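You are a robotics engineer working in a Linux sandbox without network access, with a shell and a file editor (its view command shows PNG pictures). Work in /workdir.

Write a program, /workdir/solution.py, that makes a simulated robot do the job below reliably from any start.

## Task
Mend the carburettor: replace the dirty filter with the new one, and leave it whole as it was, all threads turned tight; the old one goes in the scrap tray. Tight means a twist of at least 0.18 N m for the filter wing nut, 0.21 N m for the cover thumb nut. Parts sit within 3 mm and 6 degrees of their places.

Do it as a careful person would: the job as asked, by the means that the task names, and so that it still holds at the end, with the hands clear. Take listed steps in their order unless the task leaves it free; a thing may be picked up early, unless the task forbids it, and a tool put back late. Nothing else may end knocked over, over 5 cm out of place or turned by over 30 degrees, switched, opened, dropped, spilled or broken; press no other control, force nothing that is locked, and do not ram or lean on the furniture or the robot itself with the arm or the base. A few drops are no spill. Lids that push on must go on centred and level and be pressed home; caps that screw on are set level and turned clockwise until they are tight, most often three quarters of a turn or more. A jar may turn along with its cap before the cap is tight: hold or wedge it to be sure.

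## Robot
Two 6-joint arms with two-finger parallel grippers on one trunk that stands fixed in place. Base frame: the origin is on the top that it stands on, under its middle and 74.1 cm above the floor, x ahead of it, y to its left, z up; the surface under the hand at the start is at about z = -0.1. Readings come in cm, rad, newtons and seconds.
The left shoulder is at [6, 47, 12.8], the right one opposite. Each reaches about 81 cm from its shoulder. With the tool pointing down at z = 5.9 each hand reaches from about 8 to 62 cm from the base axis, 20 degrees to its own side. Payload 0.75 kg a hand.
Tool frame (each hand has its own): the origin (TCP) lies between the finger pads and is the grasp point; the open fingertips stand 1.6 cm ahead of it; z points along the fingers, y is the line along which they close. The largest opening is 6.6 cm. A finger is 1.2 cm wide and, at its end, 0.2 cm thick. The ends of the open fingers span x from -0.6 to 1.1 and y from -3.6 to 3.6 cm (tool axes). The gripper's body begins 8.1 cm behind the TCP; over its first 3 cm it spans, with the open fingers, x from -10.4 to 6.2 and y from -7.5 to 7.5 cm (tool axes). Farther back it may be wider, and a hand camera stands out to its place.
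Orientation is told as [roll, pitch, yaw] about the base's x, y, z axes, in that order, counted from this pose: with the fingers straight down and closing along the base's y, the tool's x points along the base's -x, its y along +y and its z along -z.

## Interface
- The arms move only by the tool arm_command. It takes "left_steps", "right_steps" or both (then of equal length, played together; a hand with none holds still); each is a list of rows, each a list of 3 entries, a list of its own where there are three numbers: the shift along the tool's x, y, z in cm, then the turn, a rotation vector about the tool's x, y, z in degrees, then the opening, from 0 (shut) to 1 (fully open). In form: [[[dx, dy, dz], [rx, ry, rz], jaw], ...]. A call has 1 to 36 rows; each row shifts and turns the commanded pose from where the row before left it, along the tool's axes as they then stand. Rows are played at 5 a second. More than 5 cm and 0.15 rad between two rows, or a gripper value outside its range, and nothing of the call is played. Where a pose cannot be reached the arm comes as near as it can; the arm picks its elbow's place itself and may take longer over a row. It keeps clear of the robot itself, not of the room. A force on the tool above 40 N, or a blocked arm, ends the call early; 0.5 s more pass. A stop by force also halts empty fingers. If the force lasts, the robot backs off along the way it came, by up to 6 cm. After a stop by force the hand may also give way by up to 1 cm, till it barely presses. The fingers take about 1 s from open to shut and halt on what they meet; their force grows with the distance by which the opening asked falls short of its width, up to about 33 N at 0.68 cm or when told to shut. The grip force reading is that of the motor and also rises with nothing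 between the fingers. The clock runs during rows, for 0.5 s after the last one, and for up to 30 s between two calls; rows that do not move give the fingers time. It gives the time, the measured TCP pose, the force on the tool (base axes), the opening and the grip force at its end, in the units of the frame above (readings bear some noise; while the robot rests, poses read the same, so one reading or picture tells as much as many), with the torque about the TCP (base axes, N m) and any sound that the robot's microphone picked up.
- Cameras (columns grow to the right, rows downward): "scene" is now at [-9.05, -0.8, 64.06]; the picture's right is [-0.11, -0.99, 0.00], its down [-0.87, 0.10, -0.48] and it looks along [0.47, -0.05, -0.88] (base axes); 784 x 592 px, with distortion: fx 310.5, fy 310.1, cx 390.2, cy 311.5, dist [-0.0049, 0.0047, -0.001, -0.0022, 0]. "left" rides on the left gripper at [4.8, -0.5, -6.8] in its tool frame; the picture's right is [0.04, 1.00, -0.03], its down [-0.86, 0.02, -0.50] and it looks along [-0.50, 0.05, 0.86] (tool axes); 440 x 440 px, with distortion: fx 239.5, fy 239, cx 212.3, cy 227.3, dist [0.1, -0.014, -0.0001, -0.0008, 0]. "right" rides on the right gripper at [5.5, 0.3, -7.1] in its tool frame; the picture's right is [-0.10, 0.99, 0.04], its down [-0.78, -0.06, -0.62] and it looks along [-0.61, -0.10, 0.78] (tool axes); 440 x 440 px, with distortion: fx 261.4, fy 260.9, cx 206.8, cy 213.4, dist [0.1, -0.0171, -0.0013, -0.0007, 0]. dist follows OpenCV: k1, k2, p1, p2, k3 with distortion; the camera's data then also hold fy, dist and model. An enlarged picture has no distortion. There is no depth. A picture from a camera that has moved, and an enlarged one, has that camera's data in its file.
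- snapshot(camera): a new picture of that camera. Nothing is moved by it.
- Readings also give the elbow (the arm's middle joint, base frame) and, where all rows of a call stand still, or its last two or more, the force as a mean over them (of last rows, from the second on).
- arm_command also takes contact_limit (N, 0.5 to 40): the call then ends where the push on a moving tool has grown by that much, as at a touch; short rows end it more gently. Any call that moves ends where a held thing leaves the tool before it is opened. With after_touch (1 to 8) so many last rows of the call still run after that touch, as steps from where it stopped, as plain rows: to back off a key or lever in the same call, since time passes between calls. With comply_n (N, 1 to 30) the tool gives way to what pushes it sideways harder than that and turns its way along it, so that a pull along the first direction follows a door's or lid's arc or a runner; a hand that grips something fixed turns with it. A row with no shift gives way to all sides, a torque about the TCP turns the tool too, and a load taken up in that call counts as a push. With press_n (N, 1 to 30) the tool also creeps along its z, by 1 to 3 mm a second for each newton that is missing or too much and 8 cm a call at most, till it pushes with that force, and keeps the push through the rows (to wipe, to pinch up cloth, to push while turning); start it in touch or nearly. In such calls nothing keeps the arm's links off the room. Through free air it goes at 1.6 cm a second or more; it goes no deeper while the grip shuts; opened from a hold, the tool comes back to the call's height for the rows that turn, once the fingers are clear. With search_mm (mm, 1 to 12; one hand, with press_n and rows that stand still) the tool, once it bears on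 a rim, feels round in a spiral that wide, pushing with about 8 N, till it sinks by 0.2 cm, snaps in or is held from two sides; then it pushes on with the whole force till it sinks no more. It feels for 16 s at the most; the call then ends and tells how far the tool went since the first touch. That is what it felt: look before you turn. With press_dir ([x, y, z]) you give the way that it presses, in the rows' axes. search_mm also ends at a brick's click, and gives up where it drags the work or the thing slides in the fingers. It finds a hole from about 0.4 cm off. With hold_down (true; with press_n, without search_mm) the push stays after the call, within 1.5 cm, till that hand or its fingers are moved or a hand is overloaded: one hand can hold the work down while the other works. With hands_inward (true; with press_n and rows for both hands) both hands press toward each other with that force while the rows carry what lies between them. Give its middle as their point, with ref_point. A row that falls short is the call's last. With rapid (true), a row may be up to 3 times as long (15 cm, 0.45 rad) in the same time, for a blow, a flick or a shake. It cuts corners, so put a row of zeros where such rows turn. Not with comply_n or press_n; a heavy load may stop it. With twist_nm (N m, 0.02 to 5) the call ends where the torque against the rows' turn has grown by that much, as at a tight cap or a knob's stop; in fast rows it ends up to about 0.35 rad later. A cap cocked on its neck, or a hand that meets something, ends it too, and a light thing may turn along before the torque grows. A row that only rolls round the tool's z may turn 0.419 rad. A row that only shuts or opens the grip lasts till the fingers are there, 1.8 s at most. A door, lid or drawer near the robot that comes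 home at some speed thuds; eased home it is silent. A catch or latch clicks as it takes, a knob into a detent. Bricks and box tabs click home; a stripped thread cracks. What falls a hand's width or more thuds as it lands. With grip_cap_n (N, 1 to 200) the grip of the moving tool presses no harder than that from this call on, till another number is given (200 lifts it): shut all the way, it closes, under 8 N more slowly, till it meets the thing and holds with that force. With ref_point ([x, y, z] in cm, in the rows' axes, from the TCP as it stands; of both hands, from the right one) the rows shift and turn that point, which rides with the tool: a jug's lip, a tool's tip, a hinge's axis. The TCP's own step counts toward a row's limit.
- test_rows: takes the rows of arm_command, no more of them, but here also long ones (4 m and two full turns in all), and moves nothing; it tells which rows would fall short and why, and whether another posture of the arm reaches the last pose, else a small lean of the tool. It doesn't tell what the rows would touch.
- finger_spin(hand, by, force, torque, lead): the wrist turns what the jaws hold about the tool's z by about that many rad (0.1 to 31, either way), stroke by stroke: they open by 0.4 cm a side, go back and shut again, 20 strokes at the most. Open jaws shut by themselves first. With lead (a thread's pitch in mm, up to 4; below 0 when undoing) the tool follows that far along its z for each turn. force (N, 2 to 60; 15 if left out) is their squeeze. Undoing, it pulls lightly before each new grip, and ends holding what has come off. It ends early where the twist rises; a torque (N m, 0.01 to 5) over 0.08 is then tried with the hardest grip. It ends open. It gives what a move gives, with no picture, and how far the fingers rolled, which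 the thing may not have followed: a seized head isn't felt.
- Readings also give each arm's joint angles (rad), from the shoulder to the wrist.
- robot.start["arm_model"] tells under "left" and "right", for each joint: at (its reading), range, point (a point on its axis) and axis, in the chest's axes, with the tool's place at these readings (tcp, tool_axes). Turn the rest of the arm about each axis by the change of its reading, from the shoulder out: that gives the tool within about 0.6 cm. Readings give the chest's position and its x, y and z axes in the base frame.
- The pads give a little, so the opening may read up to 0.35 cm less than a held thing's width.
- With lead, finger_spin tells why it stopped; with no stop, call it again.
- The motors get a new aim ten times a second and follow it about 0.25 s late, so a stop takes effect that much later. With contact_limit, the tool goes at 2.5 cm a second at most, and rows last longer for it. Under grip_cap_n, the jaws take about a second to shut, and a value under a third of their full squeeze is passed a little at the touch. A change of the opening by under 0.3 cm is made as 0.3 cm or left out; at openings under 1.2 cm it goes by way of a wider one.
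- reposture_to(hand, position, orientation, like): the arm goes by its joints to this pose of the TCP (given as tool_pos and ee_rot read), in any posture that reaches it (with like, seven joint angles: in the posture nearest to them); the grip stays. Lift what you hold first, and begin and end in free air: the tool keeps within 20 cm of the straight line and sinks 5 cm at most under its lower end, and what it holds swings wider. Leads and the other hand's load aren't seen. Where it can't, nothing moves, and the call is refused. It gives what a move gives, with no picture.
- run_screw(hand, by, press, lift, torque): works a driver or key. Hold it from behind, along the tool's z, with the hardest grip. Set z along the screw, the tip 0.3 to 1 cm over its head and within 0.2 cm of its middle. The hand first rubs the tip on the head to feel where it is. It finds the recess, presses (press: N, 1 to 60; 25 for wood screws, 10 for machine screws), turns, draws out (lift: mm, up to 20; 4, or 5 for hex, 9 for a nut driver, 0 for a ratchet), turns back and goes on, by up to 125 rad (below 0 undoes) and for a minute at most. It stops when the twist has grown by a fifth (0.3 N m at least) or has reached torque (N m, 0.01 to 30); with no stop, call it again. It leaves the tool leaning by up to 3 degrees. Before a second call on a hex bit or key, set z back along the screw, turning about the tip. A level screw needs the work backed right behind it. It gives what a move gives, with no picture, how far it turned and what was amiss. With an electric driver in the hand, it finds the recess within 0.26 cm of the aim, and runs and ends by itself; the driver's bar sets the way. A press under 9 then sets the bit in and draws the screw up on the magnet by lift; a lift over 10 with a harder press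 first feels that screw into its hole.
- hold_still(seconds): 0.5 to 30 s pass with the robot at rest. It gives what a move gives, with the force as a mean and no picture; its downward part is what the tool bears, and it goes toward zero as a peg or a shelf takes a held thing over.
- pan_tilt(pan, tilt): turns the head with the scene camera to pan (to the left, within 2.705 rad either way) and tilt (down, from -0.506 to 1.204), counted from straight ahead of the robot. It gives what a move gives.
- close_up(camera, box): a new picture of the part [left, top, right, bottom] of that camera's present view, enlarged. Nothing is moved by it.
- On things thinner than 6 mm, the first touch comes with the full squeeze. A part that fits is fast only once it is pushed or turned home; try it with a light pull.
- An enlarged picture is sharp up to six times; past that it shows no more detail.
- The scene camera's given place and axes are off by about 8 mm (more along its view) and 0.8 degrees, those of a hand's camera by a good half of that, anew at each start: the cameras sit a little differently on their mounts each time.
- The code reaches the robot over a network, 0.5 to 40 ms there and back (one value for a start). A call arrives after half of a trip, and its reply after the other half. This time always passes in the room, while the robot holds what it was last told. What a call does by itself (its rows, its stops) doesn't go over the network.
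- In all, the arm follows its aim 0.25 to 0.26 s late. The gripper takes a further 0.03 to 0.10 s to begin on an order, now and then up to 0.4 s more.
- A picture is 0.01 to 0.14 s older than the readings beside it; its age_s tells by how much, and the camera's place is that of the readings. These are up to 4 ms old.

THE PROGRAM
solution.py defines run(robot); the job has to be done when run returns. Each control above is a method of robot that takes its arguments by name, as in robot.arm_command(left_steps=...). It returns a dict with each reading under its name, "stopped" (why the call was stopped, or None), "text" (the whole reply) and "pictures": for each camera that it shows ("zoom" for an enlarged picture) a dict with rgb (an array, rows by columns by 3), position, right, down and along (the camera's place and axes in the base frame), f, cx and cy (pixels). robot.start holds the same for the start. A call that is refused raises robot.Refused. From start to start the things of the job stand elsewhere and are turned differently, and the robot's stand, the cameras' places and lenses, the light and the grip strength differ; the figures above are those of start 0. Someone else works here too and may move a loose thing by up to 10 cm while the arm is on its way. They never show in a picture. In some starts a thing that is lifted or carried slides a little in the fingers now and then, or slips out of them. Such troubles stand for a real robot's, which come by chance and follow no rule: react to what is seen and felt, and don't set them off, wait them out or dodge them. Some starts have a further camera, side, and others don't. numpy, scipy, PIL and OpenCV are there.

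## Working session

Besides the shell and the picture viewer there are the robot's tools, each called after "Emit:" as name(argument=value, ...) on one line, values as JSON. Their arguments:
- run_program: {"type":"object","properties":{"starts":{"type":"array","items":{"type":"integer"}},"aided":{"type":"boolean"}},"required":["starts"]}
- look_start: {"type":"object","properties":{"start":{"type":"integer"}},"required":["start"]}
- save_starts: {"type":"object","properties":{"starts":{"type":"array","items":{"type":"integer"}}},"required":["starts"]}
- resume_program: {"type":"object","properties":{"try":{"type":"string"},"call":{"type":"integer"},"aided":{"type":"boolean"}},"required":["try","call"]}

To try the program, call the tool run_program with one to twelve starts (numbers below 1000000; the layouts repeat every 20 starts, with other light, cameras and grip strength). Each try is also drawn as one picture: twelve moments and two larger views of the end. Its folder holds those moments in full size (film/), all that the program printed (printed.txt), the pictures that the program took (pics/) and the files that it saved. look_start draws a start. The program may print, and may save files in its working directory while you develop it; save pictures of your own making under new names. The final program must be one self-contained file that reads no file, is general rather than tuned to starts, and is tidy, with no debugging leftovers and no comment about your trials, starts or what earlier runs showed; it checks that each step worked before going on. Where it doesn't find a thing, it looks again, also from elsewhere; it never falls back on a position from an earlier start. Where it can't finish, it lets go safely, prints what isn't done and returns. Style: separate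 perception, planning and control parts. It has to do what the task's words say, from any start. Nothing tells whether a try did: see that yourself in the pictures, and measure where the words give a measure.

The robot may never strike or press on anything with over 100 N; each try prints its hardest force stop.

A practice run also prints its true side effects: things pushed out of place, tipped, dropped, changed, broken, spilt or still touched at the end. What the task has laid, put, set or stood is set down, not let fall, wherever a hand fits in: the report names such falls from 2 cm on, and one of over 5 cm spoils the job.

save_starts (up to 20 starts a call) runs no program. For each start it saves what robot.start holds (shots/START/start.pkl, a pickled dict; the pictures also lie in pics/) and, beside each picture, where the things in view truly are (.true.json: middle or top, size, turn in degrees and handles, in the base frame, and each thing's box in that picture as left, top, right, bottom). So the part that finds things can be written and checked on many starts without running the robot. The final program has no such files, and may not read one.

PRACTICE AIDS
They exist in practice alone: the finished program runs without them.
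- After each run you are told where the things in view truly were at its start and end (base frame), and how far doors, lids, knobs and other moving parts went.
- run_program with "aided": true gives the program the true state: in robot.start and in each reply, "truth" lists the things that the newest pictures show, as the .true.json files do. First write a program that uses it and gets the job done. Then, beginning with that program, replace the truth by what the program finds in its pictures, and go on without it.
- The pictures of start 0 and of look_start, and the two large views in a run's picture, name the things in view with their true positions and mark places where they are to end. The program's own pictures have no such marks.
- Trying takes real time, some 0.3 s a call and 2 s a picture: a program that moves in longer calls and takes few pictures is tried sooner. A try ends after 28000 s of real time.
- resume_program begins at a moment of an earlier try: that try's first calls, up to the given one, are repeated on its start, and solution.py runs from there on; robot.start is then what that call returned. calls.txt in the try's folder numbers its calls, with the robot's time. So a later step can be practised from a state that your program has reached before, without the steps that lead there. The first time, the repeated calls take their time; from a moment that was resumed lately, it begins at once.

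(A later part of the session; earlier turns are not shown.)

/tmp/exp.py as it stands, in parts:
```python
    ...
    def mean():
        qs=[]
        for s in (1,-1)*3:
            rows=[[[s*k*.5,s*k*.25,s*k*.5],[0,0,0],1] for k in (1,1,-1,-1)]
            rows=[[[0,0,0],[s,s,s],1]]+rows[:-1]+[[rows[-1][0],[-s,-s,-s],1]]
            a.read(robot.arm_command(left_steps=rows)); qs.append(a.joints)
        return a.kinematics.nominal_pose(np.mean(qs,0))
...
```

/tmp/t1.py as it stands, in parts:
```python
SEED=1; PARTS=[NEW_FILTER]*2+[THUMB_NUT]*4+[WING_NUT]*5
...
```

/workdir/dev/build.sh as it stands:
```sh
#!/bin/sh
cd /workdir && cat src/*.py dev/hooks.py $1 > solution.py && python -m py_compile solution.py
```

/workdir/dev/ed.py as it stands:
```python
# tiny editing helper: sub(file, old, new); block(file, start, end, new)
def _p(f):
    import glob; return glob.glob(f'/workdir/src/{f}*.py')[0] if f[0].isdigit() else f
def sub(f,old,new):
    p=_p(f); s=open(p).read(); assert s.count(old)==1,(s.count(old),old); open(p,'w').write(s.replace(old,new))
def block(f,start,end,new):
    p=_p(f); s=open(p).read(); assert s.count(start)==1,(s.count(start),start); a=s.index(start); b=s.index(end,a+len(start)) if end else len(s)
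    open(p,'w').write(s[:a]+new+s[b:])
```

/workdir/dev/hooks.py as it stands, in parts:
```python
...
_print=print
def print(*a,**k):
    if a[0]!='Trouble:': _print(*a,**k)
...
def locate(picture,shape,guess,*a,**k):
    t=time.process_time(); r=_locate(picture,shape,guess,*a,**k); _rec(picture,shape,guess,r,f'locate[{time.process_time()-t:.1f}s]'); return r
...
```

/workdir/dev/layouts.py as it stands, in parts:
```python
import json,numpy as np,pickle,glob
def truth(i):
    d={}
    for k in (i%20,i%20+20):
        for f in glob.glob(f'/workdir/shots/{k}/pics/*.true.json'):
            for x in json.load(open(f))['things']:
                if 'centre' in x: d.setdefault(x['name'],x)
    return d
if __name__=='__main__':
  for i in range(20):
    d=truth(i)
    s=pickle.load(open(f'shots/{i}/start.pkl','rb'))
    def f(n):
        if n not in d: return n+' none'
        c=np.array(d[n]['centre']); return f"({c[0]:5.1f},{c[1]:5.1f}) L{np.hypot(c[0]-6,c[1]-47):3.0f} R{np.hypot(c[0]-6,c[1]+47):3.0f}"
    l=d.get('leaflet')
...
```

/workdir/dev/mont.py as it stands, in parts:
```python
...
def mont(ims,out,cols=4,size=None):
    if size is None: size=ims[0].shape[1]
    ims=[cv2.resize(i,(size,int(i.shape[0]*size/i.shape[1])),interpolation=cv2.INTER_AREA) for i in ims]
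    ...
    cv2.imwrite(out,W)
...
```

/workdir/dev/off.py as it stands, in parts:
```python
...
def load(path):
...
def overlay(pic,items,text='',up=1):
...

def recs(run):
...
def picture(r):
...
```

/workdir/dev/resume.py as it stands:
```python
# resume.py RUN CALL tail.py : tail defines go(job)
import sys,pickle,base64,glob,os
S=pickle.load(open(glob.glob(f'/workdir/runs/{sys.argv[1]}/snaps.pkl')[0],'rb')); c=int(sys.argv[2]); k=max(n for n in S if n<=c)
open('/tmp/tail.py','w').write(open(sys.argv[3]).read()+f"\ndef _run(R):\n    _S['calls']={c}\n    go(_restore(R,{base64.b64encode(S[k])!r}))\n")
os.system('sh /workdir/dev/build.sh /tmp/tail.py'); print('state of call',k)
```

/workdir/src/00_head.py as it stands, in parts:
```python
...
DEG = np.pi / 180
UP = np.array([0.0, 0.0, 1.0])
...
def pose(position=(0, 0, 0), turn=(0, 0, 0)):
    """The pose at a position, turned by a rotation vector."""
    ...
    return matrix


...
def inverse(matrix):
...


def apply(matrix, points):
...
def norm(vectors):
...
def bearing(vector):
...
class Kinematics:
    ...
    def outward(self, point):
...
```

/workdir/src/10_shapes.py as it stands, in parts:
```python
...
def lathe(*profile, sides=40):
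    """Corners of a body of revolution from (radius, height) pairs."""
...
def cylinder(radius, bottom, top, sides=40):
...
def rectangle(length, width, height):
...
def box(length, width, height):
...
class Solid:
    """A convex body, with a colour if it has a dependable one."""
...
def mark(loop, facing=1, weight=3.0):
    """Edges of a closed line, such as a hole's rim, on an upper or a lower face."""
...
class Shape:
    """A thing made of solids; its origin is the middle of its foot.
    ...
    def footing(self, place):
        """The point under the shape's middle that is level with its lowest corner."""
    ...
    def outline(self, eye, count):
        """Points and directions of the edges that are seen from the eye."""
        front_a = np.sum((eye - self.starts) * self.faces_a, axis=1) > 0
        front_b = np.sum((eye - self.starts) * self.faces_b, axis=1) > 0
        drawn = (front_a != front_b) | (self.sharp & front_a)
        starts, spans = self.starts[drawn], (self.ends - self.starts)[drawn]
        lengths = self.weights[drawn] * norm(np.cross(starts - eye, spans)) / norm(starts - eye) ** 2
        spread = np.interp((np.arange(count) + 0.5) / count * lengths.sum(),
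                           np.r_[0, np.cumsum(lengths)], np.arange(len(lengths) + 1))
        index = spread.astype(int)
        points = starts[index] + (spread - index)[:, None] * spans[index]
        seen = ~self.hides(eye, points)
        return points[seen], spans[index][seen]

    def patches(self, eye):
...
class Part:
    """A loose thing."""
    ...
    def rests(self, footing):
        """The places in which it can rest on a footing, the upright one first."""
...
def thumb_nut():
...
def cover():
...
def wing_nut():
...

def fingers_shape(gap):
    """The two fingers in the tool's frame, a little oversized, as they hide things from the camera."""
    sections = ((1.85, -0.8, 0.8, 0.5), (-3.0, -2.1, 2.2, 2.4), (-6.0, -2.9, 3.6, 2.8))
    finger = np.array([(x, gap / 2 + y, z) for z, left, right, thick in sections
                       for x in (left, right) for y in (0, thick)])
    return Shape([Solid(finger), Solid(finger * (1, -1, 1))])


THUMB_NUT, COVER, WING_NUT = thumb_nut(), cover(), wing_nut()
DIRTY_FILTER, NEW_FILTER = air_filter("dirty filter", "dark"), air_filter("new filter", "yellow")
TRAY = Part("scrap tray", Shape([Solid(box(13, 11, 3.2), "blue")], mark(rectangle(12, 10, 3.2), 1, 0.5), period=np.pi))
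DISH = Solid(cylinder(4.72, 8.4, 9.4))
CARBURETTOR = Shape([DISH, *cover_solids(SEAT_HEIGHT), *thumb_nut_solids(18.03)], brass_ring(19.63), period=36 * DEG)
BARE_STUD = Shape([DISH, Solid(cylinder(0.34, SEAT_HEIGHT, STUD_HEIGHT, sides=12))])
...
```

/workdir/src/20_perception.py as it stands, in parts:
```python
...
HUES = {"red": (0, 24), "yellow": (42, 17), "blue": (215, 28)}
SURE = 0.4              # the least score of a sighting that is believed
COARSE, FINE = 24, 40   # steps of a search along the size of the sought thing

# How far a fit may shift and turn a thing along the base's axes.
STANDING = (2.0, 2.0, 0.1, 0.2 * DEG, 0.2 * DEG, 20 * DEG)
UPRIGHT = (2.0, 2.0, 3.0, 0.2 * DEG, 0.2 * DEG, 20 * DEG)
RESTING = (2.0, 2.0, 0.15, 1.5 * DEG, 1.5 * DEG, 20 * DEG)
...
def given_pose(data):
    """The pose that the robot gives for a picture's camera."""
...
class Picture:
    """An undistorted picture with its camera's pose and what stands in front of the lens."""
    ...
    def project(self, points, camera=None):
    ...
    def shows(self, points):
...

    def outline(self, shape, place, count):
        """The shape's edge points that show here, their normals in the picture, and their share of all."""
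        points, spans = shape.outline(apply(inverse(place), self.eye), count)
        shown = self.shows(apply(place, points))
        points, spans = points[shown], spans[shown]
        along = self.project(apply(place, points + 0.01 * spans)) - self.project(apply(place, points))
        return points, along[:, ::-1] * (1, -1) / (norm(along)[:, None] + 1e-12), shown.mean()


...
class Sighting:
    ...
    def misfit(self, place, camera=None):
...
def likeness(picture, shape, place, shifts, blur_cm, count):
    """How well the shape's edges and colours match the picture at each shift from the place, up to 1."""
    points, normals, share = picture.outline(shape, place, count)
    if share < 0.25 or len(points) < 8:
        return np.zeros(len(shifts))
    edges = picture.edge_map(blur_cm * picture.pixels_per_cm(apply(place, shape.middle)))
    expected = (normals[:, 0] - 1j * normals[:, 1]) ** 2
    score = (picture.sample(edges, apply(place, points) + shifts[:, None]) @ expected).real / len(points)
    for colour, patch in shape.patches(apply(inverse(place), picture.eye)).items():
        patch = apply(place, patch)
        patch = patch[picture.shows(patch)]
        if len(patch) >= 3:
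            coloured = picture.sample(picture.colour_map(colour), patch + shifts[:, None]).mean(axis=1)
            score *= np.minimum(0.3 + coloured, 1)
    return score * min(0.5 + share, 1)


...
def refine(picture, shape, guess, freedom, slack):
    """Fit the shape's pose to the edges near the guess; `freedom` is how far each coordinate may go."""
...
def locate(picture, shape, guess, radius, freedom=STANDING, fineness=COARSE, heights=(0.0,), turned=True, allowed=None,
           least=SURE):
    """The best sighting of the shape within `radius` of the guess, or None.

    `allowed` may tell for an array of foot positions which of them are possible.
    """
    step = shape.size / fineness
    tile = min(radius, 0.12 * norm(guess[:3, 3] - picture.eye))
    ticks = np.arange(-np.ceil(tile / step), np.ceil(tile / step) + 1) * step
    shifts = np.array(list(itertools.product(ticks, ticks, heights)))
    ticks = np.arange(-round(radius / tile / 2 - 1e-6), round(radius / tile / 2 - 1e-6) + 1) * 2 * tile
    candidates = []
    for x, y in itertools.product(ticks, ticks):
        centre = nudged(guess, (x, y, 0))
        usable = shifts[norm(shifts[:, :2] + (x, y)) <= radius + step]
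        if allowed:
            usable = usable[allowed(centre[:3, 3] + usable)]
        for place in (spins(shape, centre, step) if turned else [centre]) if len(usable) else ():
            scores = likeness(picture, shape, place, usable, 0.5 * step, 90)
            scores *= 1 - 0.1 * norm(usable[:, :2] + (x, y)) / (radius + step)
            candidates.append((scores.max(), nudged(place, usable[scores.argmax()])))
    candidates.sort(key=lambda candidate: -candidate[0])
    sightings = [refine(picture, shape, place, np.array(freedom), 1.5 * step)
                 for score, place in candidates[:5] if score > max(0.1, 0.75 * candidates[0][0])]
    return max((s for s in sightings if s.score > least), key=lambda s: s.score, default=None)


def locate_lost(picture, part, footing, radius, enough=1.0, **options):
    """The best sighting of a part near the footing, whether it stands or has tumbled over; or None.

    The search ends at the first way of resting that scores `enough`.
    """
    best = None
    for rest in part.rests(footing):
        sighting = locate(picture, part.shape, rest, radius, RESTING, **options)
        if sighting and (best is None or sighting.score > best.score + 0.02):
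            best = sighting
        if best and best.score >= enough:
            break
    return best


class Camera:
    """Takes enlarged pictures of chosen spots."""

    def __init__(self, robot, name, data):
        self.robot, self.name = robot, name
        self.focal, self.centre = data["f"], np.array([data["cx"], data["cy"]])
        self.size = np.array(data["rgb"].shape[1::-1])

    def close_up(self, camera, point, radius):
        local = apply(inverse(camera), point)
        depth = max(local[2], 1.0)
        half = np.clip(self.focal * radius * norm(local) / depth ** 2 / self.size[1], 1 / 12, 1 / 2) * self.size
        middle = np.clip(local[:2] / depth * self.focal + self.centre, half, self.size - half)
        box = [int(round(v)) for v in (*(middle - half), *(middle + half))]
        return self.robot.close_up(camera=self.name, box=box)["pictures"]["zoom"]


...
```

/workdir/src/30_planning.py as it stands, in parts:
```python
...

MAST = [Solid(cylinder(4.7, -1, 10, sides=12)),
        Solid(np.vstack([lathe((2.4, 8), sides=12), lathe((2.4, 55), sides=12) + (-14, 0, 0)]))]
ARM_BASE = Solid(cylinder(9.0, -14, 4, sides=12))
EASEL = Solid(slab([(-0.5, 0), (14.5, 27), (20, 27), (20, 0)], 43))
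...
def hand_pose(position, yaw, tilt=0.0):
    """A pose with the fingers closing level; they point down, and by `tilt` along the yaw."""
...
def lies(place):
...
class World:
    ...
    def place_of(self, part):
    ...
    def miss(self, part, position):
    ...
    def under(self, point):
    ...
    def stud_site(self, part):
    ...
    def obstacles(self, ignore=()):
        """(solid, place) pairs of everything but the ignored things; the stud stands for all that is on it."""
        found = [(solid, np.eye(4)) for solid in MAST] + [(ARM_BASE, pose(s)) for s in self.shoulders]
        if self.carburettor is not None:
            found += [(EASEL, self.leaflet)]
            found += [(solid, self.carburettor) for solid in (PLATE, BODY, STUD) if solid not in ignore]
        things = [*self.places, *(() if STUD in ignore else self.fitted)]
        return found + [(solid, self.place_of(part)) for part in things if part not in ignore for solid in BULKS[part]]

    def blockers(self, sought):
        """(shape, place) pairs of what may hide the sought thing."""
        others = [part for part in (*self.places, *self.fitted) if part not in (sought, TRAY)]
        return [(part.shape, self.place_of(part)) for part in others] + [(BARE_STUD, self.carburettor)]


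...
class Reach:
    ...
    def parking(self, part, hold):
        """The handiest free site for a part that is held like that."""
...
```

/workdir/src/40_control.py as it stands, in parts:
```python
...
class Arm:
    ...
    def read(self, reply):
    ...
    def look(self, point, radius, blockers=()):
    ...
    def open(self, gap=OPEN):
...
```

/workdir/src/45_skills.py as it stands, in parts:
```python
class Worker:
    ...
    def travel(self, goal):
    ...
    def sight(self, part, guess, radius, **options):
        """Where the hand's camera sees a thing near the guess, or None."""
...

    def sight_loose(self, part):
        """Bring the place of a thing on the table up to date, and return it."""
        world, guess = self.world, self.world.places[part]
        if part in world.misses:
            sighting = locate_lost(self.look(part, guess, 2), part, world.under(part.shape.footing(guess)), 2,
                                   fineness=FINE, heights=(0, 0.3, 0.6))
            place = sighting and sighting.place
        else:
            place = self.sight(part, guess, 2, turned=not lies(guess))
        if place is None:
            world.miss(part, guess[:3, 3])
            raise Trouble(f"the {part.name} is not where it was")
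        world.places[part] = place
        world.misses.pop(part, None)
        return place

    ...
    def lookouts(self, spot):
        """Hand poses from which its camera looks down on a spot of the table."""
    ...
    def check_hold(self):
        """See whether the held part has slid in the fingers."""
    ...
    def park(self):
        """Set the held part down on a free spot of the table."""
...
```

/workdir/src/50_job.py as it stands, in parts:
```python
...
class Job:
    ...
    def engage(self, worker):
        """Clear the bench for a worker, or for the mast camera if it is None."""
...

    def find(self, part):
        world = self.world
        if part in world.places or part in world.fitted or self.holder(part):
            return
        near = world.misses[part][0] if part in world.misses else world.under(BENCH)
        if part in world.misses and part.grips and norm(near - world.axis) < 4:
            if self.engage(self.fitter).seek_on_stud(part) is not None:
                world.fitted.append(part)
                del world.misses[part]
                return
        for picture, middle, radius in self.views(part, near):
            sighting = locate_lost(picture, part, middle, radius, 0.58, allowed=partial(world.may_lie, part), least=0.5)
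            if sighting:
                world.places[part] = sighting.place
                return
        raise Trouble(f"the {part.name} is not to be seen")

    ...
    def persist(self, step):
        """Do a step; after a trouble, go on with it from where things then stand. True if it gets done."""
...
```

View /tmp/m.png

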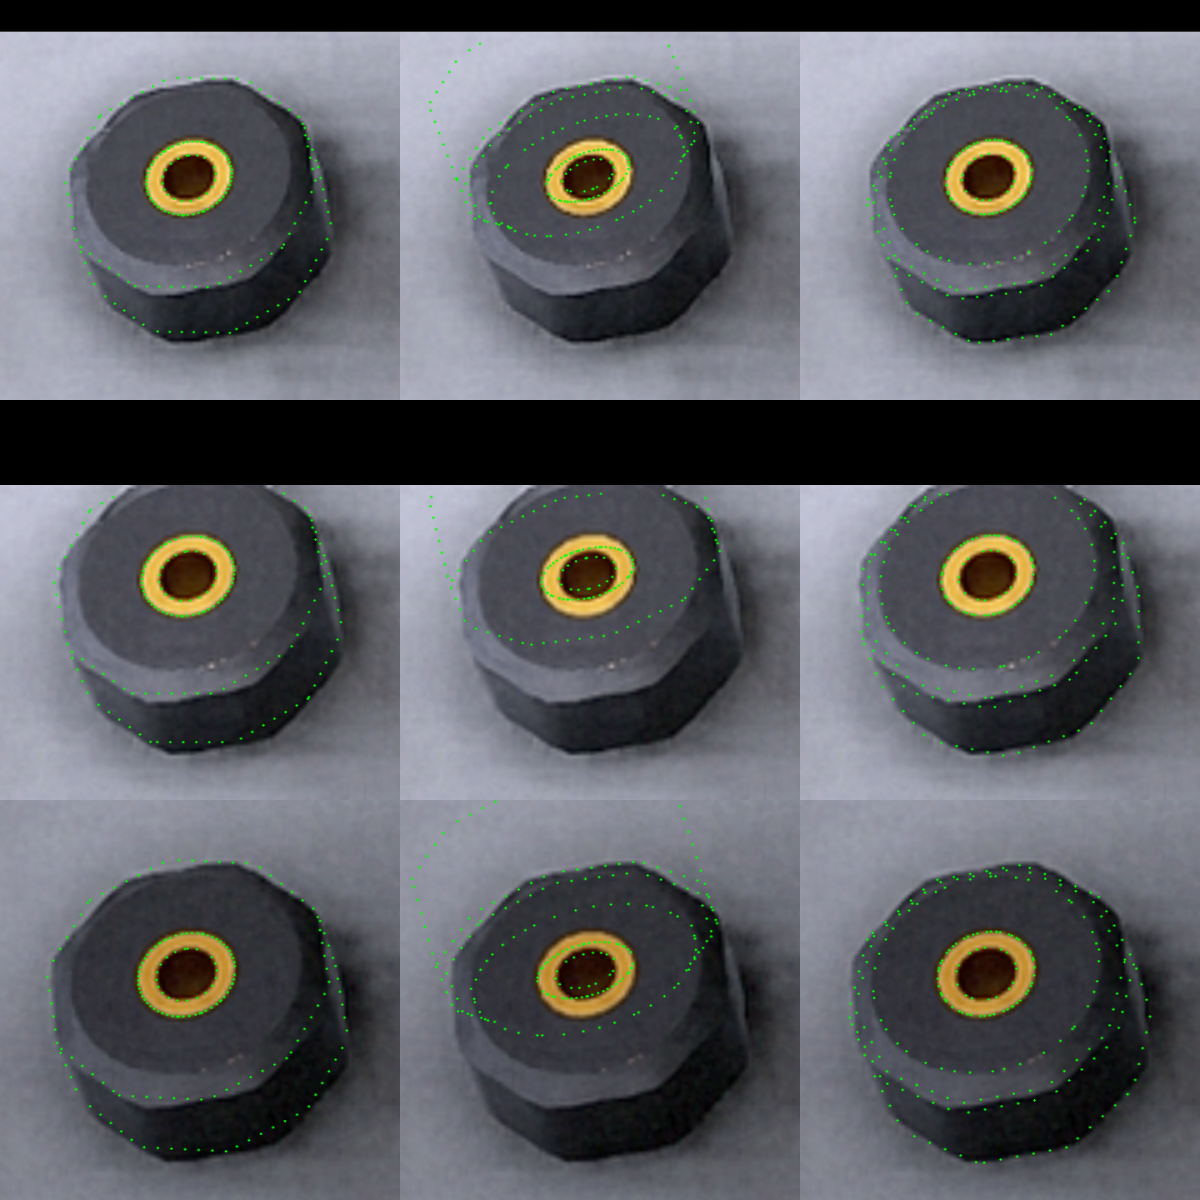

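```bash
cd /workdir && cat > /tmp/s.py <<'E'
exec(open('/workdir/dev/off.py').read())
def length(self,eye):
    front_a = np.sum((eye - self.starts) * self.faces_a, axis=1) > 0
    front_b = np.sum((eye - self.starts) * self.faces_b, axis=1) > 0
    drawn = (front_a != front_b) | (self.sharp & front_a)
    starts, spans = self.starts[drawn], (self.ends - self.starts)[drawn]
    return (self.weights[drawn] * norm(np.cross(starts - eye, spans)) / norm(starts - eye)).sum()*len(self.outline(eye,200)[0])/200
def test(p,foot,tag):
    out=[]
    for rest in THUMB_NUT.rests(foot)[::2]:
        s=locate(p,THUMB_NUT.shape,rest,1,RESTING,FINE,least=0.1)
        L=length(THUMB_NUT.shape,apply(inverse(s.place),p.eye))
        out+=[s.score,L,(s.score-0.2)*L, np.mean(np.minimum(np.abs(s.misfit(s.place)),2))]
    print(tag,np.array(out), round(out[6]/out[2],2))
R=recs('035_start140'); seen=set()
for r in R:
    if r['zoom'] in (461,463,465) and r['zoom'] not in seen:
        seen.add(r['zoom']); test(picture(r),np.array([28.4,16.4,0]),'DOWN')
for run in ['035_start140']+[f'033_start{n}' for n in (140,141,142,143,144,145,148,149,150)]:
    for r in recs(run):
        if r['shape']=='THUMB_NUT' and r['place'] is not None and r['place'][2,3]<1 and r['score']>.6:
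            test(picture(r),r['place'][:3,3],run+(' hand ' if r['arm'] else ' scene'))
E
python /tmp/s.py
```

```text
DOWN [ 0.69 27.35 13.3   0.6   0.65 43.48 19.63  0.69] 1.48
DOWN [ 0.71 27.37 14.    0.51  0.66 43.05 19.87  0.66] 1.42
DOWN [ 0.69 27.35 13.4   0.64  0.59 42.44 16.4   0.74] 1.22
035_start140 scene [ 0.78 26.55 15.35  0.43  0.53 43.42 14.13  0.95] 0.92
035_start140 scene [ 0.77 27.42 15.66  0.45  0.53 43.19 14.12  0.87] 0.9
035_start140 hand  [ 0.73 27.5  14.66  0.61  0.44 43.91 10.75  0.74] 0.73
033_start140 hand  [ 0.68 27.48 13.11  0.7   0.42 43.26  9.56  0.71] 0.73
033_start141 scene [ 0.79 26.42 15.57  0.45  0.5  43.3  12.97  1.1 ] 0.83
033_start141 hand  [ 0.73 26.65 14.19  0.66  0.44 44.27 10.59  0.75] 0.75
033_start142 scene [ 0.75 27.6  15.26  0.5   0.5  44.08 13.24  0.85] 0.87
033_start142 scene [ 0.74 27.67 14.87  0.52  0.5  44.07 13.21  0.88] 0.89
033_start142 scene [ 0.74 27.6  14.92  0.51  0.48 44.14 12.55  1.08] 0.84
033_start142 scene [ 0.75 27.61 15.27  0.53  0.5  44.08 13.44  0.9 ] 0.88
033_start142 hand  [ 0.69 27.51 13.45  0.61  0.42 43.55  9.71  0.65] 0.72
033_start143 scene [ 0.78 27.3  15.73  0.52  0.55 42.42 15.04  1.1 ] 0.96
033_start143 hand  [ 0.73 28.23 15.04  0.67  0.42 43.31  9.38  0.78] 0.62
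033_start144 hand  [ 0.75 27.26 14.88  0.7   0.44 43.26 10.3   0.81] 0.69
033_start145 hand  [ 0.66 27.43 12.6   0.7   0.4  42.68  8.68  0.76] 0.69
033_start148 scene [ 0.74 27.67 15.02  0.39  0.46 44.52 11.67  0.92] 0.78
033_start148 scene [ 0.74 27.67 14.86  0.38  0.45 43.86 11.04  0.9 ] 0.74
033_start148 scene [ 0.75 27.67 15.17  0.41  0.45 43.87 10.99  0.91] 0.72
033_start148 hand  [ 0.73 27.33 14.35  0.58  0.48 43.15 11.9   0.72] 0.83
033_start149 hand  [ 0.74 27.38 14.76  0.6   0.45 43.03 10.67  0.72] 0.72
033_start150 scene [ 0.78 27.58 15.96  0.52  0.52 43.99 14.    0.81] 0.88
033_start150 hand  [ 0.8  27.26 16.24  0.63  0.47 43.53 11.73  0.88] 0.72
```

```bash
cd /workdir && cp -r src backup/src_036 && cat > /tmp/e.py <<'E'
exec(open('/workdir/dev/ed.py').read())
sub('10','''        """Points and directions of the edges that are seen from the eye."""''','''        """Points and directions of the edges that are seen from the eye, and how long these look in all."""''')
sub('10','return points[seen], spans[index][seen]\n','return points[seen], spans[index][seen], lengths.sum() * seen.mean()\n')
sub('20','''    def outline(self, shape, place, count):
        """The shape's edge points that show here, their normals in the picture, and their share of all."""
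        points, spans = shape.outline(apply(inverse(place), self.eye), count)
        shown = self.shows(apply(place, points))
''','''    def outline(self, shape, place, count, whole=False):
        """The shape's edge points that show here, their normals in the picture, and their share of all."""
        points, spans, _ = shape.outline(apply(inverse(place), self.eye), count)
        shown = self.shows(apply(place, points)) | whole
''')
sub('20','''    points, normals, share = picture.outline(shape, place, count)
''','''    far_flung = np.ptp(shifts[:, :2], axis=0).max() > 2 * shape.size   # then what is hidden differs from shift to shift
    points, normals, share = picture.outline(shape, place, count, far_flung)
''')
sub('20','''        patch = patch[picture.shows(patch)]
''','''        patch = patch[picture.shows(patch) | far_flung]
''')
sub('20','''    tile = min(radius, 0.12 * norm(guess[:3, 3] - picture.eye))
''','''    tiles = int(np.ceil(radius / (0.15 * norm(guess[:3, 3] - picture.eye))))
    tile = radius / tiles
''')
sub('20','''    ticks = np.arange(-round(radius / tile / 2 - 1e-6), round(radius / tile / 2 - 1e-6) + 1) * 2 * tile
    candidates = []
    for x, y in itertools.product(ticks, ticks):
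''','''    candidates = []
    for x, y in itertools.product(np.arange(1 - tiles, tiles, 2) * tile, repeat=2):
''')
block('20','def locate_lost(','class Camera:','''def locate_lost(picture, part, footing, radius, enough=1.0, **options):
    """The best sighting of a part near the footing, whether it stands or has tumbled over; or None.

    The search ends at the first way of resting that scores `enough`.
    """
    def evidence(sighting):
        *_, length = part.shape.outline(apply(inverse(sighting.place), picture.eye), 200)
        return (sighting.score - CHANCE) * length

    sightings = []
    for rest in part.rests(footing):
        sightings += filter(None, [locate(picture, part.shape, rest, radius, RESTING, **options)])
        if any(sighting.score >= enough for sighting in sightings):
            break
    return max(sightings, key=evidence, default=None)


''')
sub('20','''SURE = 0.4              # the least score of a sighting that is believed
COARSE, FINE = 24, 40   # steps of a search along the size of the sought thing
''','''CHANCE, LIKELY, SURE = 0.23, 0.4, 0.62   # scores of a sighting
COARSE, FINE = 24, 40                    # steps of a search along the size of the sought thing
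''')
sub('20','least=SURE):','least=LIKELY):')
sub('30','''ARM_BASE = Solid(''','''ARM_BASE = Solid(''')
sub('30','''MAST = [Solid(cylinder(4.7, -1, 10, sides=12)),
        Solid(np.vstack([lathe((2.4, 8), sides=12), lathe((2.4, 55), sides=12) + (-14, 0, 0)]))]
''','''MAST = Shape([Solid(cylinder(4.7, -1, 10, sides=12)),
              Solid(np.vstack([lathe((2.4, 8), sides=12), lathe((2.4, 55), sides=12) + (-14, 0, 0)]))])
''')
sub('30','for solid in MAST]','for solid in MAST.solids]')
sub('30','''        return [(part.shape, self.place_of(part)) for part in others] + [(BARE_STUD, self.carburettor)]
''','''        fixed = [(BARE_STUD, self.carburettor), (MAST, np.eye(4))]
        return fixed + [(part.shape, self.place_of(part)) for part in others]
''')
sub('50','''            sighting = locate_lost(picture, part, middle, radius, 0.58, allowed=partial(world.may_lie, part), least=0.5)
            if sighting:
''','''            sighting = locate_lost(picture, part, middle, radius, SURE, allowed=partial(world.may_lie, part))
            if sighting and (sighting.score >= SURE or self.confirm(part, sighting.place)):
''')
sub('50','''    def find(self, part):
''','''    def confirm(self, part, place):
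        """Whether a hand's camera, too, sees a thing at this place."""
        for worker in self.workers:
            for tool in worker.lookouts(part.shape.footing(place))[:1]:
                self.engage(worker).travel(tool)
                return worker.sight_lost(part, place, least=0.5) is not None
        return False

    def find(self, part):
''')
block('45','    def sight_loose(self, part):','        if place is None:\n            world.miss','''    def sight_lost(self, part, guess, **options):
        """Where the hand's camera sees a thing that rests near the guess in any way, or None."""
        sighting = locate_lost(self.look(part, guess, 2), part, self.world.under(part.shape.footing(guess)), 2,
                               fineness=FINE, heights=(0, 0.3, 0.6), **options)
        return sighting and sighting.place

    def sight_loose(self, part):
        """Bring the place of a thing on the table up to date, and return it."""
        world, guess = self.world, self.world.places[part]
        lost = part in world.misses
        place = self.sight_lost(part, guess) if lost else self.sight(part, guess, 2, turned=not lies(guess))
''')
E
python /tmp/e.py && grep -n "SURE" src/*.py dev/*.py | cut -c1-160; cat dev/t_scene.py; timeout 500 python dev/t_scene.py 2>&1 | tail -22 | cut -c1-200
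```

```text
src/20_perception.py:8:CHANCE, LIKELY, SURE = 0.23, 0.4, 0.62   # scores of a sighting
src/50_job.py:102:            sighting = locate_lost(picture, part, middle, radius, SURE, allowed=partial(world.may_lie, part))
src/50_job.py:103:            if sighting and (sighting.score >= SURE or self.confirm(part, sighting.place)):
exec(open('/workdir/dev/off.py').read())
from layouts import truth
out={}
for i in range(20):
    d=pickle.load(open(glob.glob(f'/workdir/runs/02[12]_start{100+i}/data.pkl')[0],'rb')); T=truth(i)
    P=lambda k,b=():Picture(d[k],given_pose(d[k]),b)
    w=World([np.array([6,47,12.8]),np.array([6,-47,12.8])]); t=time.process_time()
    l=locate(P('wide'),LEAFLET,pose((40,0,0)),35,ROUGHLY_STANDING,FINE); w.leaflet=l.place
    c=locate(P('near'),CARBURETTOR,pose(BENCH),35,allowed=w.before_leaflet); w.carburettor=c.place; w.fitted=[DIRTY_FILTER,WING_NUT,COVER,THUMB_NUT]
    s=f"{i} leaf {l.score:.2f} {apply(l.place,(9.6,0,0))[:2]-T['leaflet']['centre'][:2] if 'leaflet' in T else l.place[:2,3]} carb {c.score:.2f} {c.place[:2,3]-T['filter cover']['centre'][:2]}"
    for p in (TRAY,NEW_FILTER):
        r=locate_lost(P('near',w.blockers(p)),p,w.under(BENCH),42,.58,allowed=partial(w.may_lie,p),least=0.5)
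        s+=f" {p.name} "+(f"{r.score:.2f} {r.place[:3,3]} {r.place[2,2]:.2f}" if r else 'none')
        if r: w.places[p]=r.place
    print(s,f'{time.process_time()-t:.0f}s',flush=True)
    out[i]=dict(leaflet=w.leaflet,carb=w.carburettor,tray=w.places[TRAY],new=w.places.get(NEW_FILTER))
pickle.dump(out,open('/workdir/dev/worlds.pkl','wb'))
0 leaf 0.73 [ 1.4  -0.16] carb 0.75 [ 2.02 -0.1 ] scrap tray 0.71 [ 25.19 -23.51   0.  ] 1.00 new filter 0.78 [19.15  1.78  0.02] 1.00 11s
1 leaf 0.89 [-0.24  0.87] carb 0.68 [-0.29  0.71] scrap tray 0.53 [ 25.9  -14.48  -0.04] 1.00 new filter 0.66 [31.78 -1.85 -0.03] 1.00 11s
2 leaf 0.99 [0.03 1.07] carb 0.74 [-0.04  0.64] scrap tray 0.78 [ 21.98 -14.22  -0.06] 1.00 new filter 0.61 [29.92 -1.05 -0.02] 1.00 10s
3 leaf 0.91 [0.45 0.73] carb 0.59 [-0.27  0.06] scrap tray 0.57 [ 32.45 -11.09  -0.04] 1.00 new filter 0.83 [20.53  6.68 -0.05] 1.00 11s
4 leaf 0.89 [0.48 0.2 ] carb 0.72 [0.27 0.09] scrap tray 0.62 [ 25.65 -18.8    0.01] 1.00 new filter 0.79 [33.68 -0.9  -0.02] 1.00 12s
5 leaf 0.98 [-0.32  1.63] carb 0.79 [0.02 1.25] scrap tray 0.72 [ 20.95 -19.87  -0.03] 1.00 new filter 0.67 [30.73 -7.22 -0.01] 1.00 12s
6 leaf 0.82 [-0.68 -0.47] carb 0.47 [-0.85 -1.41] scrap tray 0.63 [ 18.34 -17.13  -0.06] 1.00 new filter 0.64 [31.91 -7.31 -0.05] 1.00 11s
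7 leaf 0.99 [-0.27  1.41] carb 0.74 [-0.39  1.14] scrap tray 0.62 [ 27.31 -17.18  -0.05] 1.00 new filter 0.78 [24.    4.41 -0.03] 1.00 11s
8 leaf 0.92 [45.5   5.93] carb 0.77 [-0.92 -0.78] scrap tray 0.61 [ 17.02 -30.77   0.01] 1.00 new filter 0.76 [ 35.8  -25.9   -0.04] 1.00 10s
9 leaf 0.98 [-0.79 -0.45] carb 0.75 [-0.71 -0.06] scrap tray 0.71 [ 14.98 -18.98  -0.01] 1.00 new filter 0.69 [29.05 -7.13 -0.05] 1.00 10s
10 leaf 0.98 [-0.36 -0.12] carb 0.69 [-0.63 -0.32] scrap tray 0.64 [14.6  -8.27 -0.06] 1.00 new filter 0.70 [30.38  4.29 -0.04] 1.00 10s
11 leaf 0.98 [-1.1  -1.27] carb 0.72 [-1.36 -0.98] scrap tray 0.69 [ 36.52 -12.27  -0.07] 1.00 new filter 0.76 [16.85  6.77 -0.04] 1.00 12s
12 leaf 0.99 [0.1  1.46] carb 0.61 [-0.47  0.47] scrap tray 0.64 [  4.25 -23.5   -0.05] 1.00 new filter 0.76 [ 2.74 14.04 -0.06] 1.00 10s
13 leaf 0.98 [-1.14  0.53] carb 0.69 [-1.48  0.2 ] scrap tray 0.68 [ 12.28 -22.87  -0.04] 1.00 new filter 0.70 [25.18 -4.69 -0.05] 1.00 12s
14 leaf 0.98 [0.42 0.99] carb 0.72 [0.46 0.84] scrap tray 0.77 [ 13.67 -15.29   0.  ] 1.00 new filter none 43s
15 leaf 0.89 [0.21 0.62] carb 0.72 [0.05 0.52] scrap tray 0.74 [ 27.29 -15.91  -0.09] 1.00 new filter 0.80 [31.97 -4.51 -0.03] 1.00 12s
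16 leaf 0.99 [-0.34 -0.6 ] carb 0.71 [-0.78 -0.67] scrap tray 0.63 [ 17.42 -19.25  -0.04] 1.00 new filter 0.85 [19.13  5.23 -0.05] 1.00 12s
17 leaf 0.91 [29.9  10.88] carb 0.72 [-0.4  -0.21] scrap tray 0.70 [ 13.64 -29.17  -0.05] 1.00 new filter 0.69 [ 35.54 -17.45   0.  ] 1.00 11s
18 leaf 0.93 [-1.54  0.23] carb 0.64 [-2.14 -0.53] scrap tray 0.57 [ 26.24 -17.84  -0.05] 1.00 new filter 0.73 [34.84  0.43 -0.05] 1.00 12s
19 leaf 0.98 [1.05 0.91] carb 0.70 [0.4  0.42] scrap tray 0.62 [ 17.41 -21.26  -0.02] 1.00 new filter 0.82 [20.07 -2.76 -0.04] 1.00 12s
```

```bash
cd /workdir && cat > /tmp/s.py <<'E'
exec(open('/workdir/dev/off.py').read())
W=pickle.load(open('/workdir/dev/worlds.pkl','rb')); ims=[]
def crop(p,S,pl,draw=True,h=300):
    im=overlay(p,[(S,pl)] if draw else [],up=4); u=(p.project(apply(pl,S.middle))*4).astype(int)+400
    return cv2.copyMakeBorder(im,400,400,400,400,0)[u[1]-h:u[1]+h,u[0]-h:u[0]+h]
for draw in (0,1):
  for i,k,S in ((1,'tray',TRAY.shape),(3,'tray',TRAY.shape),(6,'carb',CARBURETTOR)):
    d=pickle.load(open(glob.glob(f'/workdir/runs/02[12]_start{100+i}/data.pkl')[0],'rb'))
    ims.append(crop(Picture(d['near'],given_pose(d['near'])),S,W[i][k],draw,260))
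mont(ims,'/tmp/m.png',3,520)
E
python /tmp/s.py
```

```text
(no output)
```

View /tmp/m.png

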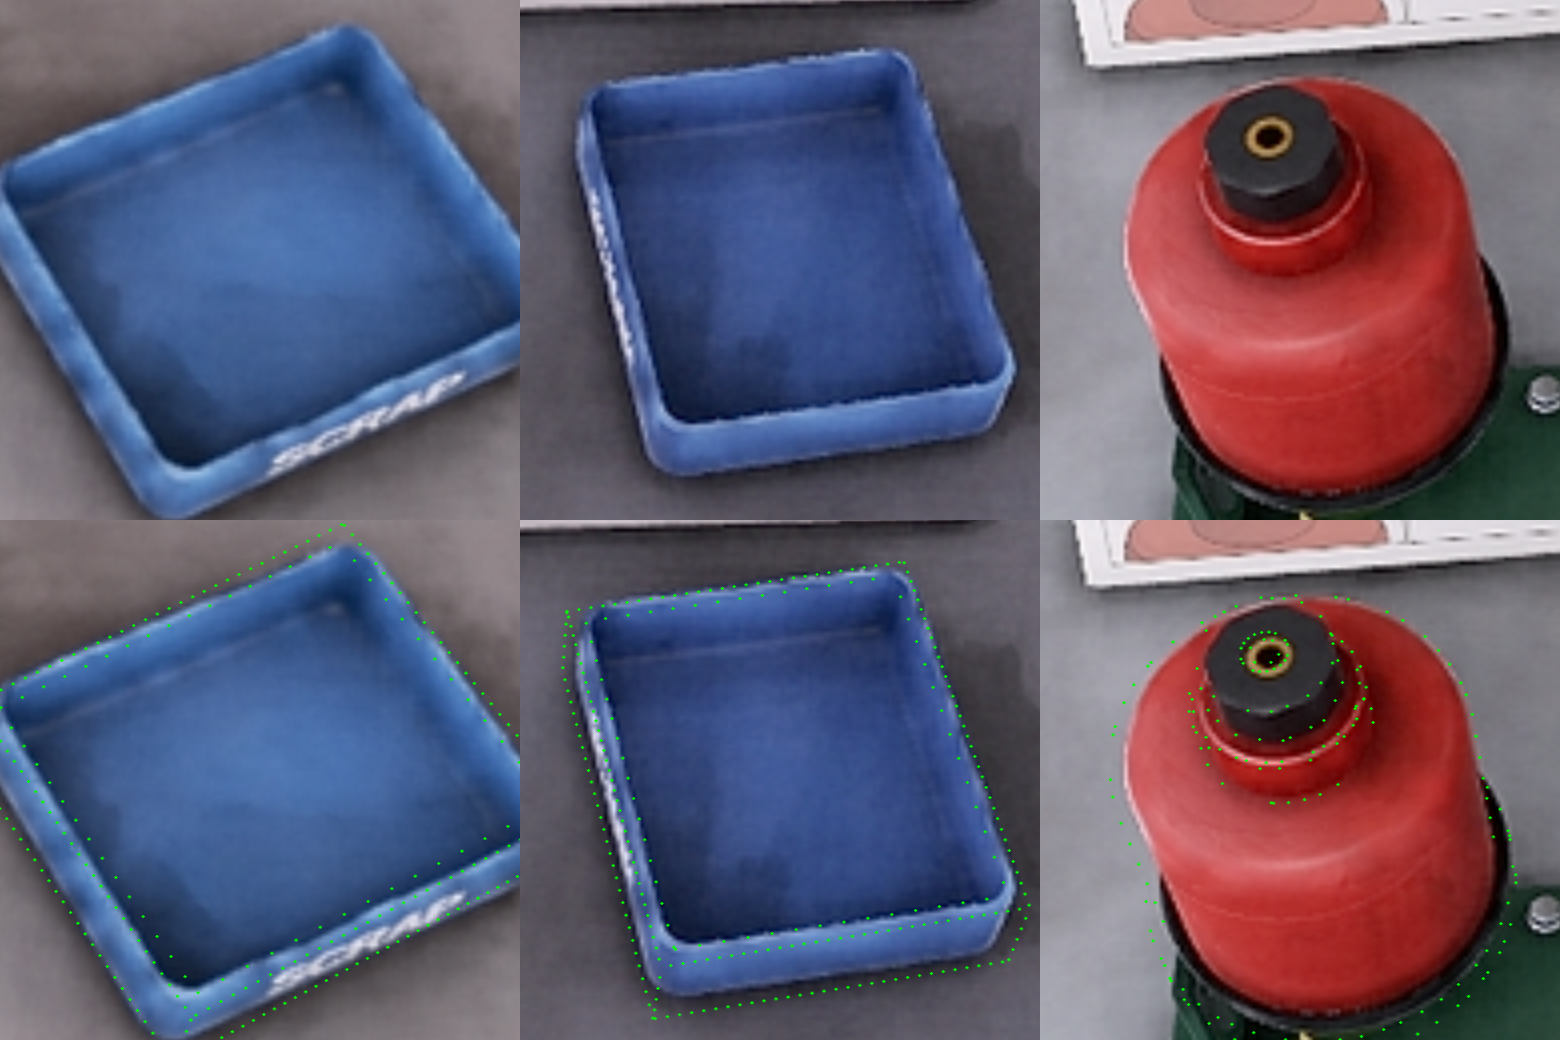

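```bash
cd /workdir && cat > /tmp/s.py <<'E'
exec(open('/workdir/dev/off.py').read())
from layouts import truth
print([v for k,v in truth(1).items() if 'tray' in k]); print({str([v.get('size') for k,v in truth(i).items() if 'tray' in k]) for i in range(20)})
W=pickle.load(open('/workdir/dev/worlds.pkl','rb')); P={}
for i in range(20):
    d=pickle.load(open(glob.glob(f'/workdir/runs/02[12]_start{100+i}/data.pkl')[0],'rb'))
    p=Picture(d['near'],given_pose(d['near']))
    c=locate(p,CARBURETTOR,W[i]['carb'],3,UPRIGHT,heights=(-2.5,0,2))
    t=W[i]['tray'].copy(); z=c.place[2,3]; t[:3,3]+= (t[:3,3]-p.eye)*(-z/p.eye[2]); P[i]=(p,pose(t[:3,3],bearing(t[:,0])*UP))
def rounded(l,w,r,z):
    a=(np.arange(16)+np.arange(16)//4*-1)*np.pi/6
    q=np.repeat([(1,1),(-1,1),(-1,-1),(1,-1)],4,axis=0)
    return np.c_[q*(l/2-r,w/2-r)+r*np.c_[np.cos(a),np.sin(a)],np.full(16,z)]
def ev(l,w,r,h,wall,lb):
    S=Shape([Solid(np.vstack([rounded(l-lb,w-lb,r,0),rounded(l,w,r,h)]),'blue')],mark(rounded(l-2*wall,w-2*wall,max(r-wall,.2),h),1,.5) if wall else [],period=np.pi)
    s=np.array([refine(p,S,g,np.array(STANDING),.6).score for p,g in P.values()]); return s
x=[12.6,10.6,1,3.0,0,0]; best=ev(*x).mean(); print(best)
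for it in range(3):
    for k in (0,1,2,3,5):
        for d in (.2,-.2,.1,-.1):
            y=list(x); y[k]=round(y[k]+d,2); v=ev(*y).mean()
            if v>best: best,x=v,y
    print(x,best,flush=True)
print(ev(*x)); x[4]=.3; print(ev(*x))
E
timeout 550 python /tmp/s.py
```

```text
[{'name': 'scrap tray', 'centre': [25.8, -15.4, 1.1], 'size': [13.0, 11.0, 3.2], 'yaw': -65.0, 'tilt': 0, 'foot_top_z': [-0.5, 2.7], 'box': [381, 236, 461, 309]}]
{'[]', '[[13.0, 11.0, 3.2]]'}
0.7692945601283565
[12.9, 10.9, 0.8, 3.3, 0, -0.2] 0.8434785515530698
[12.8, 10.7, 0.8, 3.2, 0, -0.2] 0.8676316208474104
[12.8, 10.7, 0.8, 3.2, 0, -0.2] 0.8676316208474104
[0.85 0.88 0.84 0.87 0.91 0.89 0.86 0.91 0.86 0.9  0.91 0.89 0.89 0.94 0.87 0.85 0.77 0.72 0.89 0.87]
[0.74 0.77 0.77 0.75 0.71 0.83 0.78 0.81 0.78 0.83 0.82 0.76 0.78 0.84 0.79 0.77 0.77 0.63 0.82 0.8 ]
```

```bash
cd /workdir && cat > /tmp/e.py <<'E'
exec(open('/workdir/dev/ed.py').read())
sub('10','''TRAY = Part("scrap tray", Shape([Solid(box(13, 11, 3.2), "blue")], mark(rectangle(12, 10, 3.2), 1, 0.5), period=np.pi))
''','')
sub('10','''THUMB_NUT, COVER, WING_NUT = thumb_nut(), cover(), wing_nut()''','''THUMB_NUT, COVER, WING_NUT, TRAY = thumb_nut(), cover(), wing_nut(), scrap_tray()''')
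sub('10','''def fingers_shape(gap):''','''def scrap_tray():
    posts = [cylinder(0.8, 0, 3.2, sides=12) + corner for corner in rectangle(11.3, 9.2, 0)]
    return Part("scrap tray", Shape([Solid(np.vstack(posts), "blue")], period=np.pi))


def fingers_shape(gap):''')
sub('dev/t_scene.py',"35,allowed=w.before_leaflet); w.carburettor=c.place;","35,UPRIGHT,heights=(-2.5,0,2),allowed=w.before_leaflet); w.carburettor=c.place;")
sub('dev/t_scene.py',"42,.58,allowed=partial(w.may_lie,p),least=0.5)","42,SURE,allowed=partial(w.may_lie,p))")
sub('dev/t_scene.py',"pickle.dump(out,open('/workdir/dev/worlds.pkl','wb'))","")
E
python /tmp/e.py && timeout 500 python dev/t_scene.py 2>&1 | tail -22 | cut -c1-200
```

```text
0 leaf 0.73 [ 1.4  -0.16] carb 0.73 [ 1.83 -0.13] scrap tray 0.86 [ 25.05 -23.41   0.28] 1.00 new filter 0.77 [19.02  1.63  0.24] 1.00 12s
1 leaf 0.89 [-0.24  0.87] carb 0.74 [0.82 1.1 ] scrap tray 0.87 [ 26.6  -14.83  -1.35] 1.00 new filter 0.63 [32.74 -1.91 -1.4 ] 1.00 13s
2 leaf 0.99 [0.03 1.07] carb 0.75 [0.99 0.85] scrap tray 0.87 [ 22.65 -14.7   -1.53] 1.00 new filter 0.61 [30.95 -1.09 -1.63] 1.00 45s
3 leaf 0.91 [0.45 0.73] carb 0.71 [0.95 0.5 ] scrap tray 0.87 [ 33.64 -11.41  -1.46] 1.00 new filter 0.81 [21.24  6.86 -1.46] 1.00 13s
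4 leaf 0.89 [0.48 0.2 ] carb 0.79 [1.55 0.47] scrap tray 0.87 [ 26.77 -19.4   -1.36] 1.00 new filter 0.78 [34.75 -0.83 -1.41] 1.00 14s
5 leaf 0.98 [-0.32  1.63] carb 0.78 [1.94 1.72] scrap tray 0.88 [ 21.88 -20.73  -2.12] 1.00 new filter 0.66 [32.25 -7.51 -2.21] 1.00 14s
6 leaf 0.82 [-0.68 -0.47] carb 0.73 [ 1.24 -0.85] scrap tray 0.91 [ 19.89 -18.18  -3.24] 1.00 new filter 0.68 [34.08 -7.61 -3.26] 1.00 12s
7 leaf 0.99 [-0.27  1.41] carb 0.78 [0.6  1.49] scrap tray 0.91 [ 28.18 -17.54  -1.17] 1.00 new filter 0.74 [24.62  4.46 -1.2 ] 1.00 14s
8 leaf 0.92 [45.5   5.93] carb 0.81 [-0.23 -0.83] scrap tray 0.92 [ 17.48 -31.62  -0.85] 1.00 new filter 0.79 [ 36.36 -26.21  -0.86] 1.00 13s
9 leaf 0.98 [-0.79 -0.45] carb 0.79 [0.37 0.27] scrap tray 0.87 [ 15.25 -19.52  -1.47] 1.00 new filter 0.76 [29.97 -7.35 -1.52] 1.00 13s
10 leaf 0.98 [-0.36 -0.12] carb 0.77 [ 0.62 -0.05] scrap tray 0.79 [15.37 -8.78 -1.97] 1.00 new filter 0.69 [31.75  4.41 -1.98] 1.00 12s
11 leaf 0.98 [-1.1  -1.27] carb 0.76 [-0.35 -0.69] scrap tray 0.87 [ 37.65 -12.54  -1.38] 1.00 new filter 0.72 [17.37  6.87 -1.33] 1.00 14s
12 leaf 0.99 [0.1  1.46] carb 0.76 [0.76 0.83] scrap tray 0.89 [  4.91 -24.67  -2.84] 1.00 new filter 0.85 [ 3.2  14.57 -2.89] 1.00 12s
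13 leaf 0.98 [-1.14  0.53] carb 0.79 [-0.29  0.5 ] scrap tray 0.89 [ 12.61 -23.76  -1.94] 1.00 new filter 0.70 [26.23 -4.92 -1.94] 1.00 13s
14 leaf 0.98 [0.42 0.99] carb 0.77 [1.36 1.19] scrap tray 0.87 [ 13.91 -15.79  -1.33] 1.00 new filter none 47s
15 leaf 0.89 [0.21 0.62] carb 0.78 [1.4  0.92] scrap tray 0.86 [ 28.08 -16.45  -1.57] 1.00 new filter 0.76 [33.05 -4.74 -1.55] 1.00 13s
16 leaf 0.99 [-0.34 -0.6 ] carb 0.77 [ 0.92 -0.23] scrap tray 0.89 [ 18.59 -20.13  -2.08] 1.00 new filter 0.84 [20.1   5.34 -2.09] 1.00 13s
17 leaf 0.91 [29.9  10.88] carb 0.78 [ 0.48 -0.11] scrap tray 0.82 [ 13.91 -29.86  -1.31] 1.00 new filter 0.62 [ 36.53 -17.83  -1.34] 1.00 40s
18 leaf 0.93 [-1.54  0.23] carb 0.79 [-0.62 -0.09] scrap tray 0.91 [ 27.28 -18.55  -1.82] 1.00 new filter 0.74 [36.08  0.43 -1.85] 1.00 13s
19 leaf 0.98 [1.05 0.91] carb 0.79 [1.97 0.86] scrap tray 0.85 [ 18.02 -21.8   -2.06] 1.00 new filter 0.79 [21.08 -2.96 -2.07] 1.00 13s
```

```bash
cd /workdir && cat > dev/drops.py <<'E'
def go(job):
    Job.TRIES=4; rng=np.random.default_rng(SEED); w=job.world; f=job.fitter; dead=set()
    key={THUMB_NUT:'cover thumb nut',WING_NUT:'filter wing nut',NEW_FILTER:'new filter',COVER:'filter cover'}
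    for part in PARTS:
        if part in dead: continue
        get=partial(job.fetch,part,w.stud_site(part),[f])
        if f.arm.part and f.arm.part is not part: f.park()
        if not f.arm.part and not job.persist(get): continue
        site=f.reach.parking(part,f.arm.hold)
        for _ in range(9):
            try: f.travel(hand_pose(site.footing+rng.uniform(10,22)*UP,f.arm.kinematics.outward(site.footing)+rng.uniform(-1.2,1.2),rng.uniform(*TILT)*DEG)); break
            except Dropped: break
            except Trouble: pass
        f.arm.open(); w.miss(part,f.arm.tool[:3,3]); job.upset=True; _S['troubles']=[]; c=_S['calls']
        ok=job.persist(partial(job.find,part)); t=_S['truth'].get(key[part]); pl=w.places.get(part)
        ok=ok and job.persist(get)
        if ok: f.check_hold()
        _print(part.name,c,t,'seen',pl is not None and (part.shape.footing(pl)[:2].round(1).tolist(),round(np.arccos(pl[2,2])/DEG)),'OK' if ok else 'FAIL',_S['calls']-c,'end tilt',_S['truth'].get(key[part])[2],_S['troubles'])
        if not ok: job.persist(job.withdraw); dead.add(part)
    _S['troubles']=[]
E
(echo "SEED=1; TILT=(25,50); PARTS=[THUMB_NUT]*4+[WING_NUT]*4"; cat dev/drops.py) > /tmp/t1.py; python dev/resume.py 033_start140 383 /tmp/t1.py
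```

```text
state of call 382
```

Emit:
resume_program(try="033_start140", call=383, aided=true)

```text
start 140: the program ran to its end; ended at 808 s after 94 calls; force stops 0; side effects: none; picture: runs/036_start140/film.png
truly, at the start (base frame, cm): new filter middle [17.5, 2.0, 2.8], turned 49.0 degrees; filter cover middle [30.7, 7.7, 13.3], turned -93.0 degrees; cover thumb nut middle [30.7, 7.7, 18.8], turned 178.0 degrees; scrap tray top [23.3, -22.6, 0.3], turned -91.0 degrees; leaflet middle [47.5, 7.2, 13.2], turned -96.0 degrees; scrap tray middle [23.3, -22.6, 1.5], turned -91.0 degrees
truly, at the end (base frame, cm): new filter middle [17.5, 2.0, 2.8], turned 49.0 degrees; filter cover middle [5.7, 21.3, 4.5], turned -126.0 degrees; filter wing nut middle [6.0, -0.1, 0.8], turned 129.0 degrees; cover thumb nut middle [35.2, 32.2, 0.7], turned -158.0 degrees; dirty filter middle [23.4, -22.6, 3.2], turned -107.0 degrees; scrap tray top [23.4, -22.5, 0.3], turned -91.0 degrees; scrap tray middle [23.4, -22.5, 1.5], turned -91.0 degrees
thumb nut 392 ([35.2, 32.2, 0.7], -158.0, 0) seen ([9.1, 19.1], 90) FAIL 28 end tilt 0 ['402:the thumb nut is out of reach', '408:the thumb nut is out of reach', '414:the thumb nut is out of reach', '420:the thumb nut is out of reach']
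wing nut 441 ([6.0, -0.1, 0.8], 129.0, 0) seen ([19.3, -0.9], 90) FAIL 30 end tilt 0 ['453:the wing nut is out of reach', '459:the wing nut is out of reach', '465:the wing nut is out of reach', '471:the wing nut is out of reach']
peak 15 cpu 141 []
```

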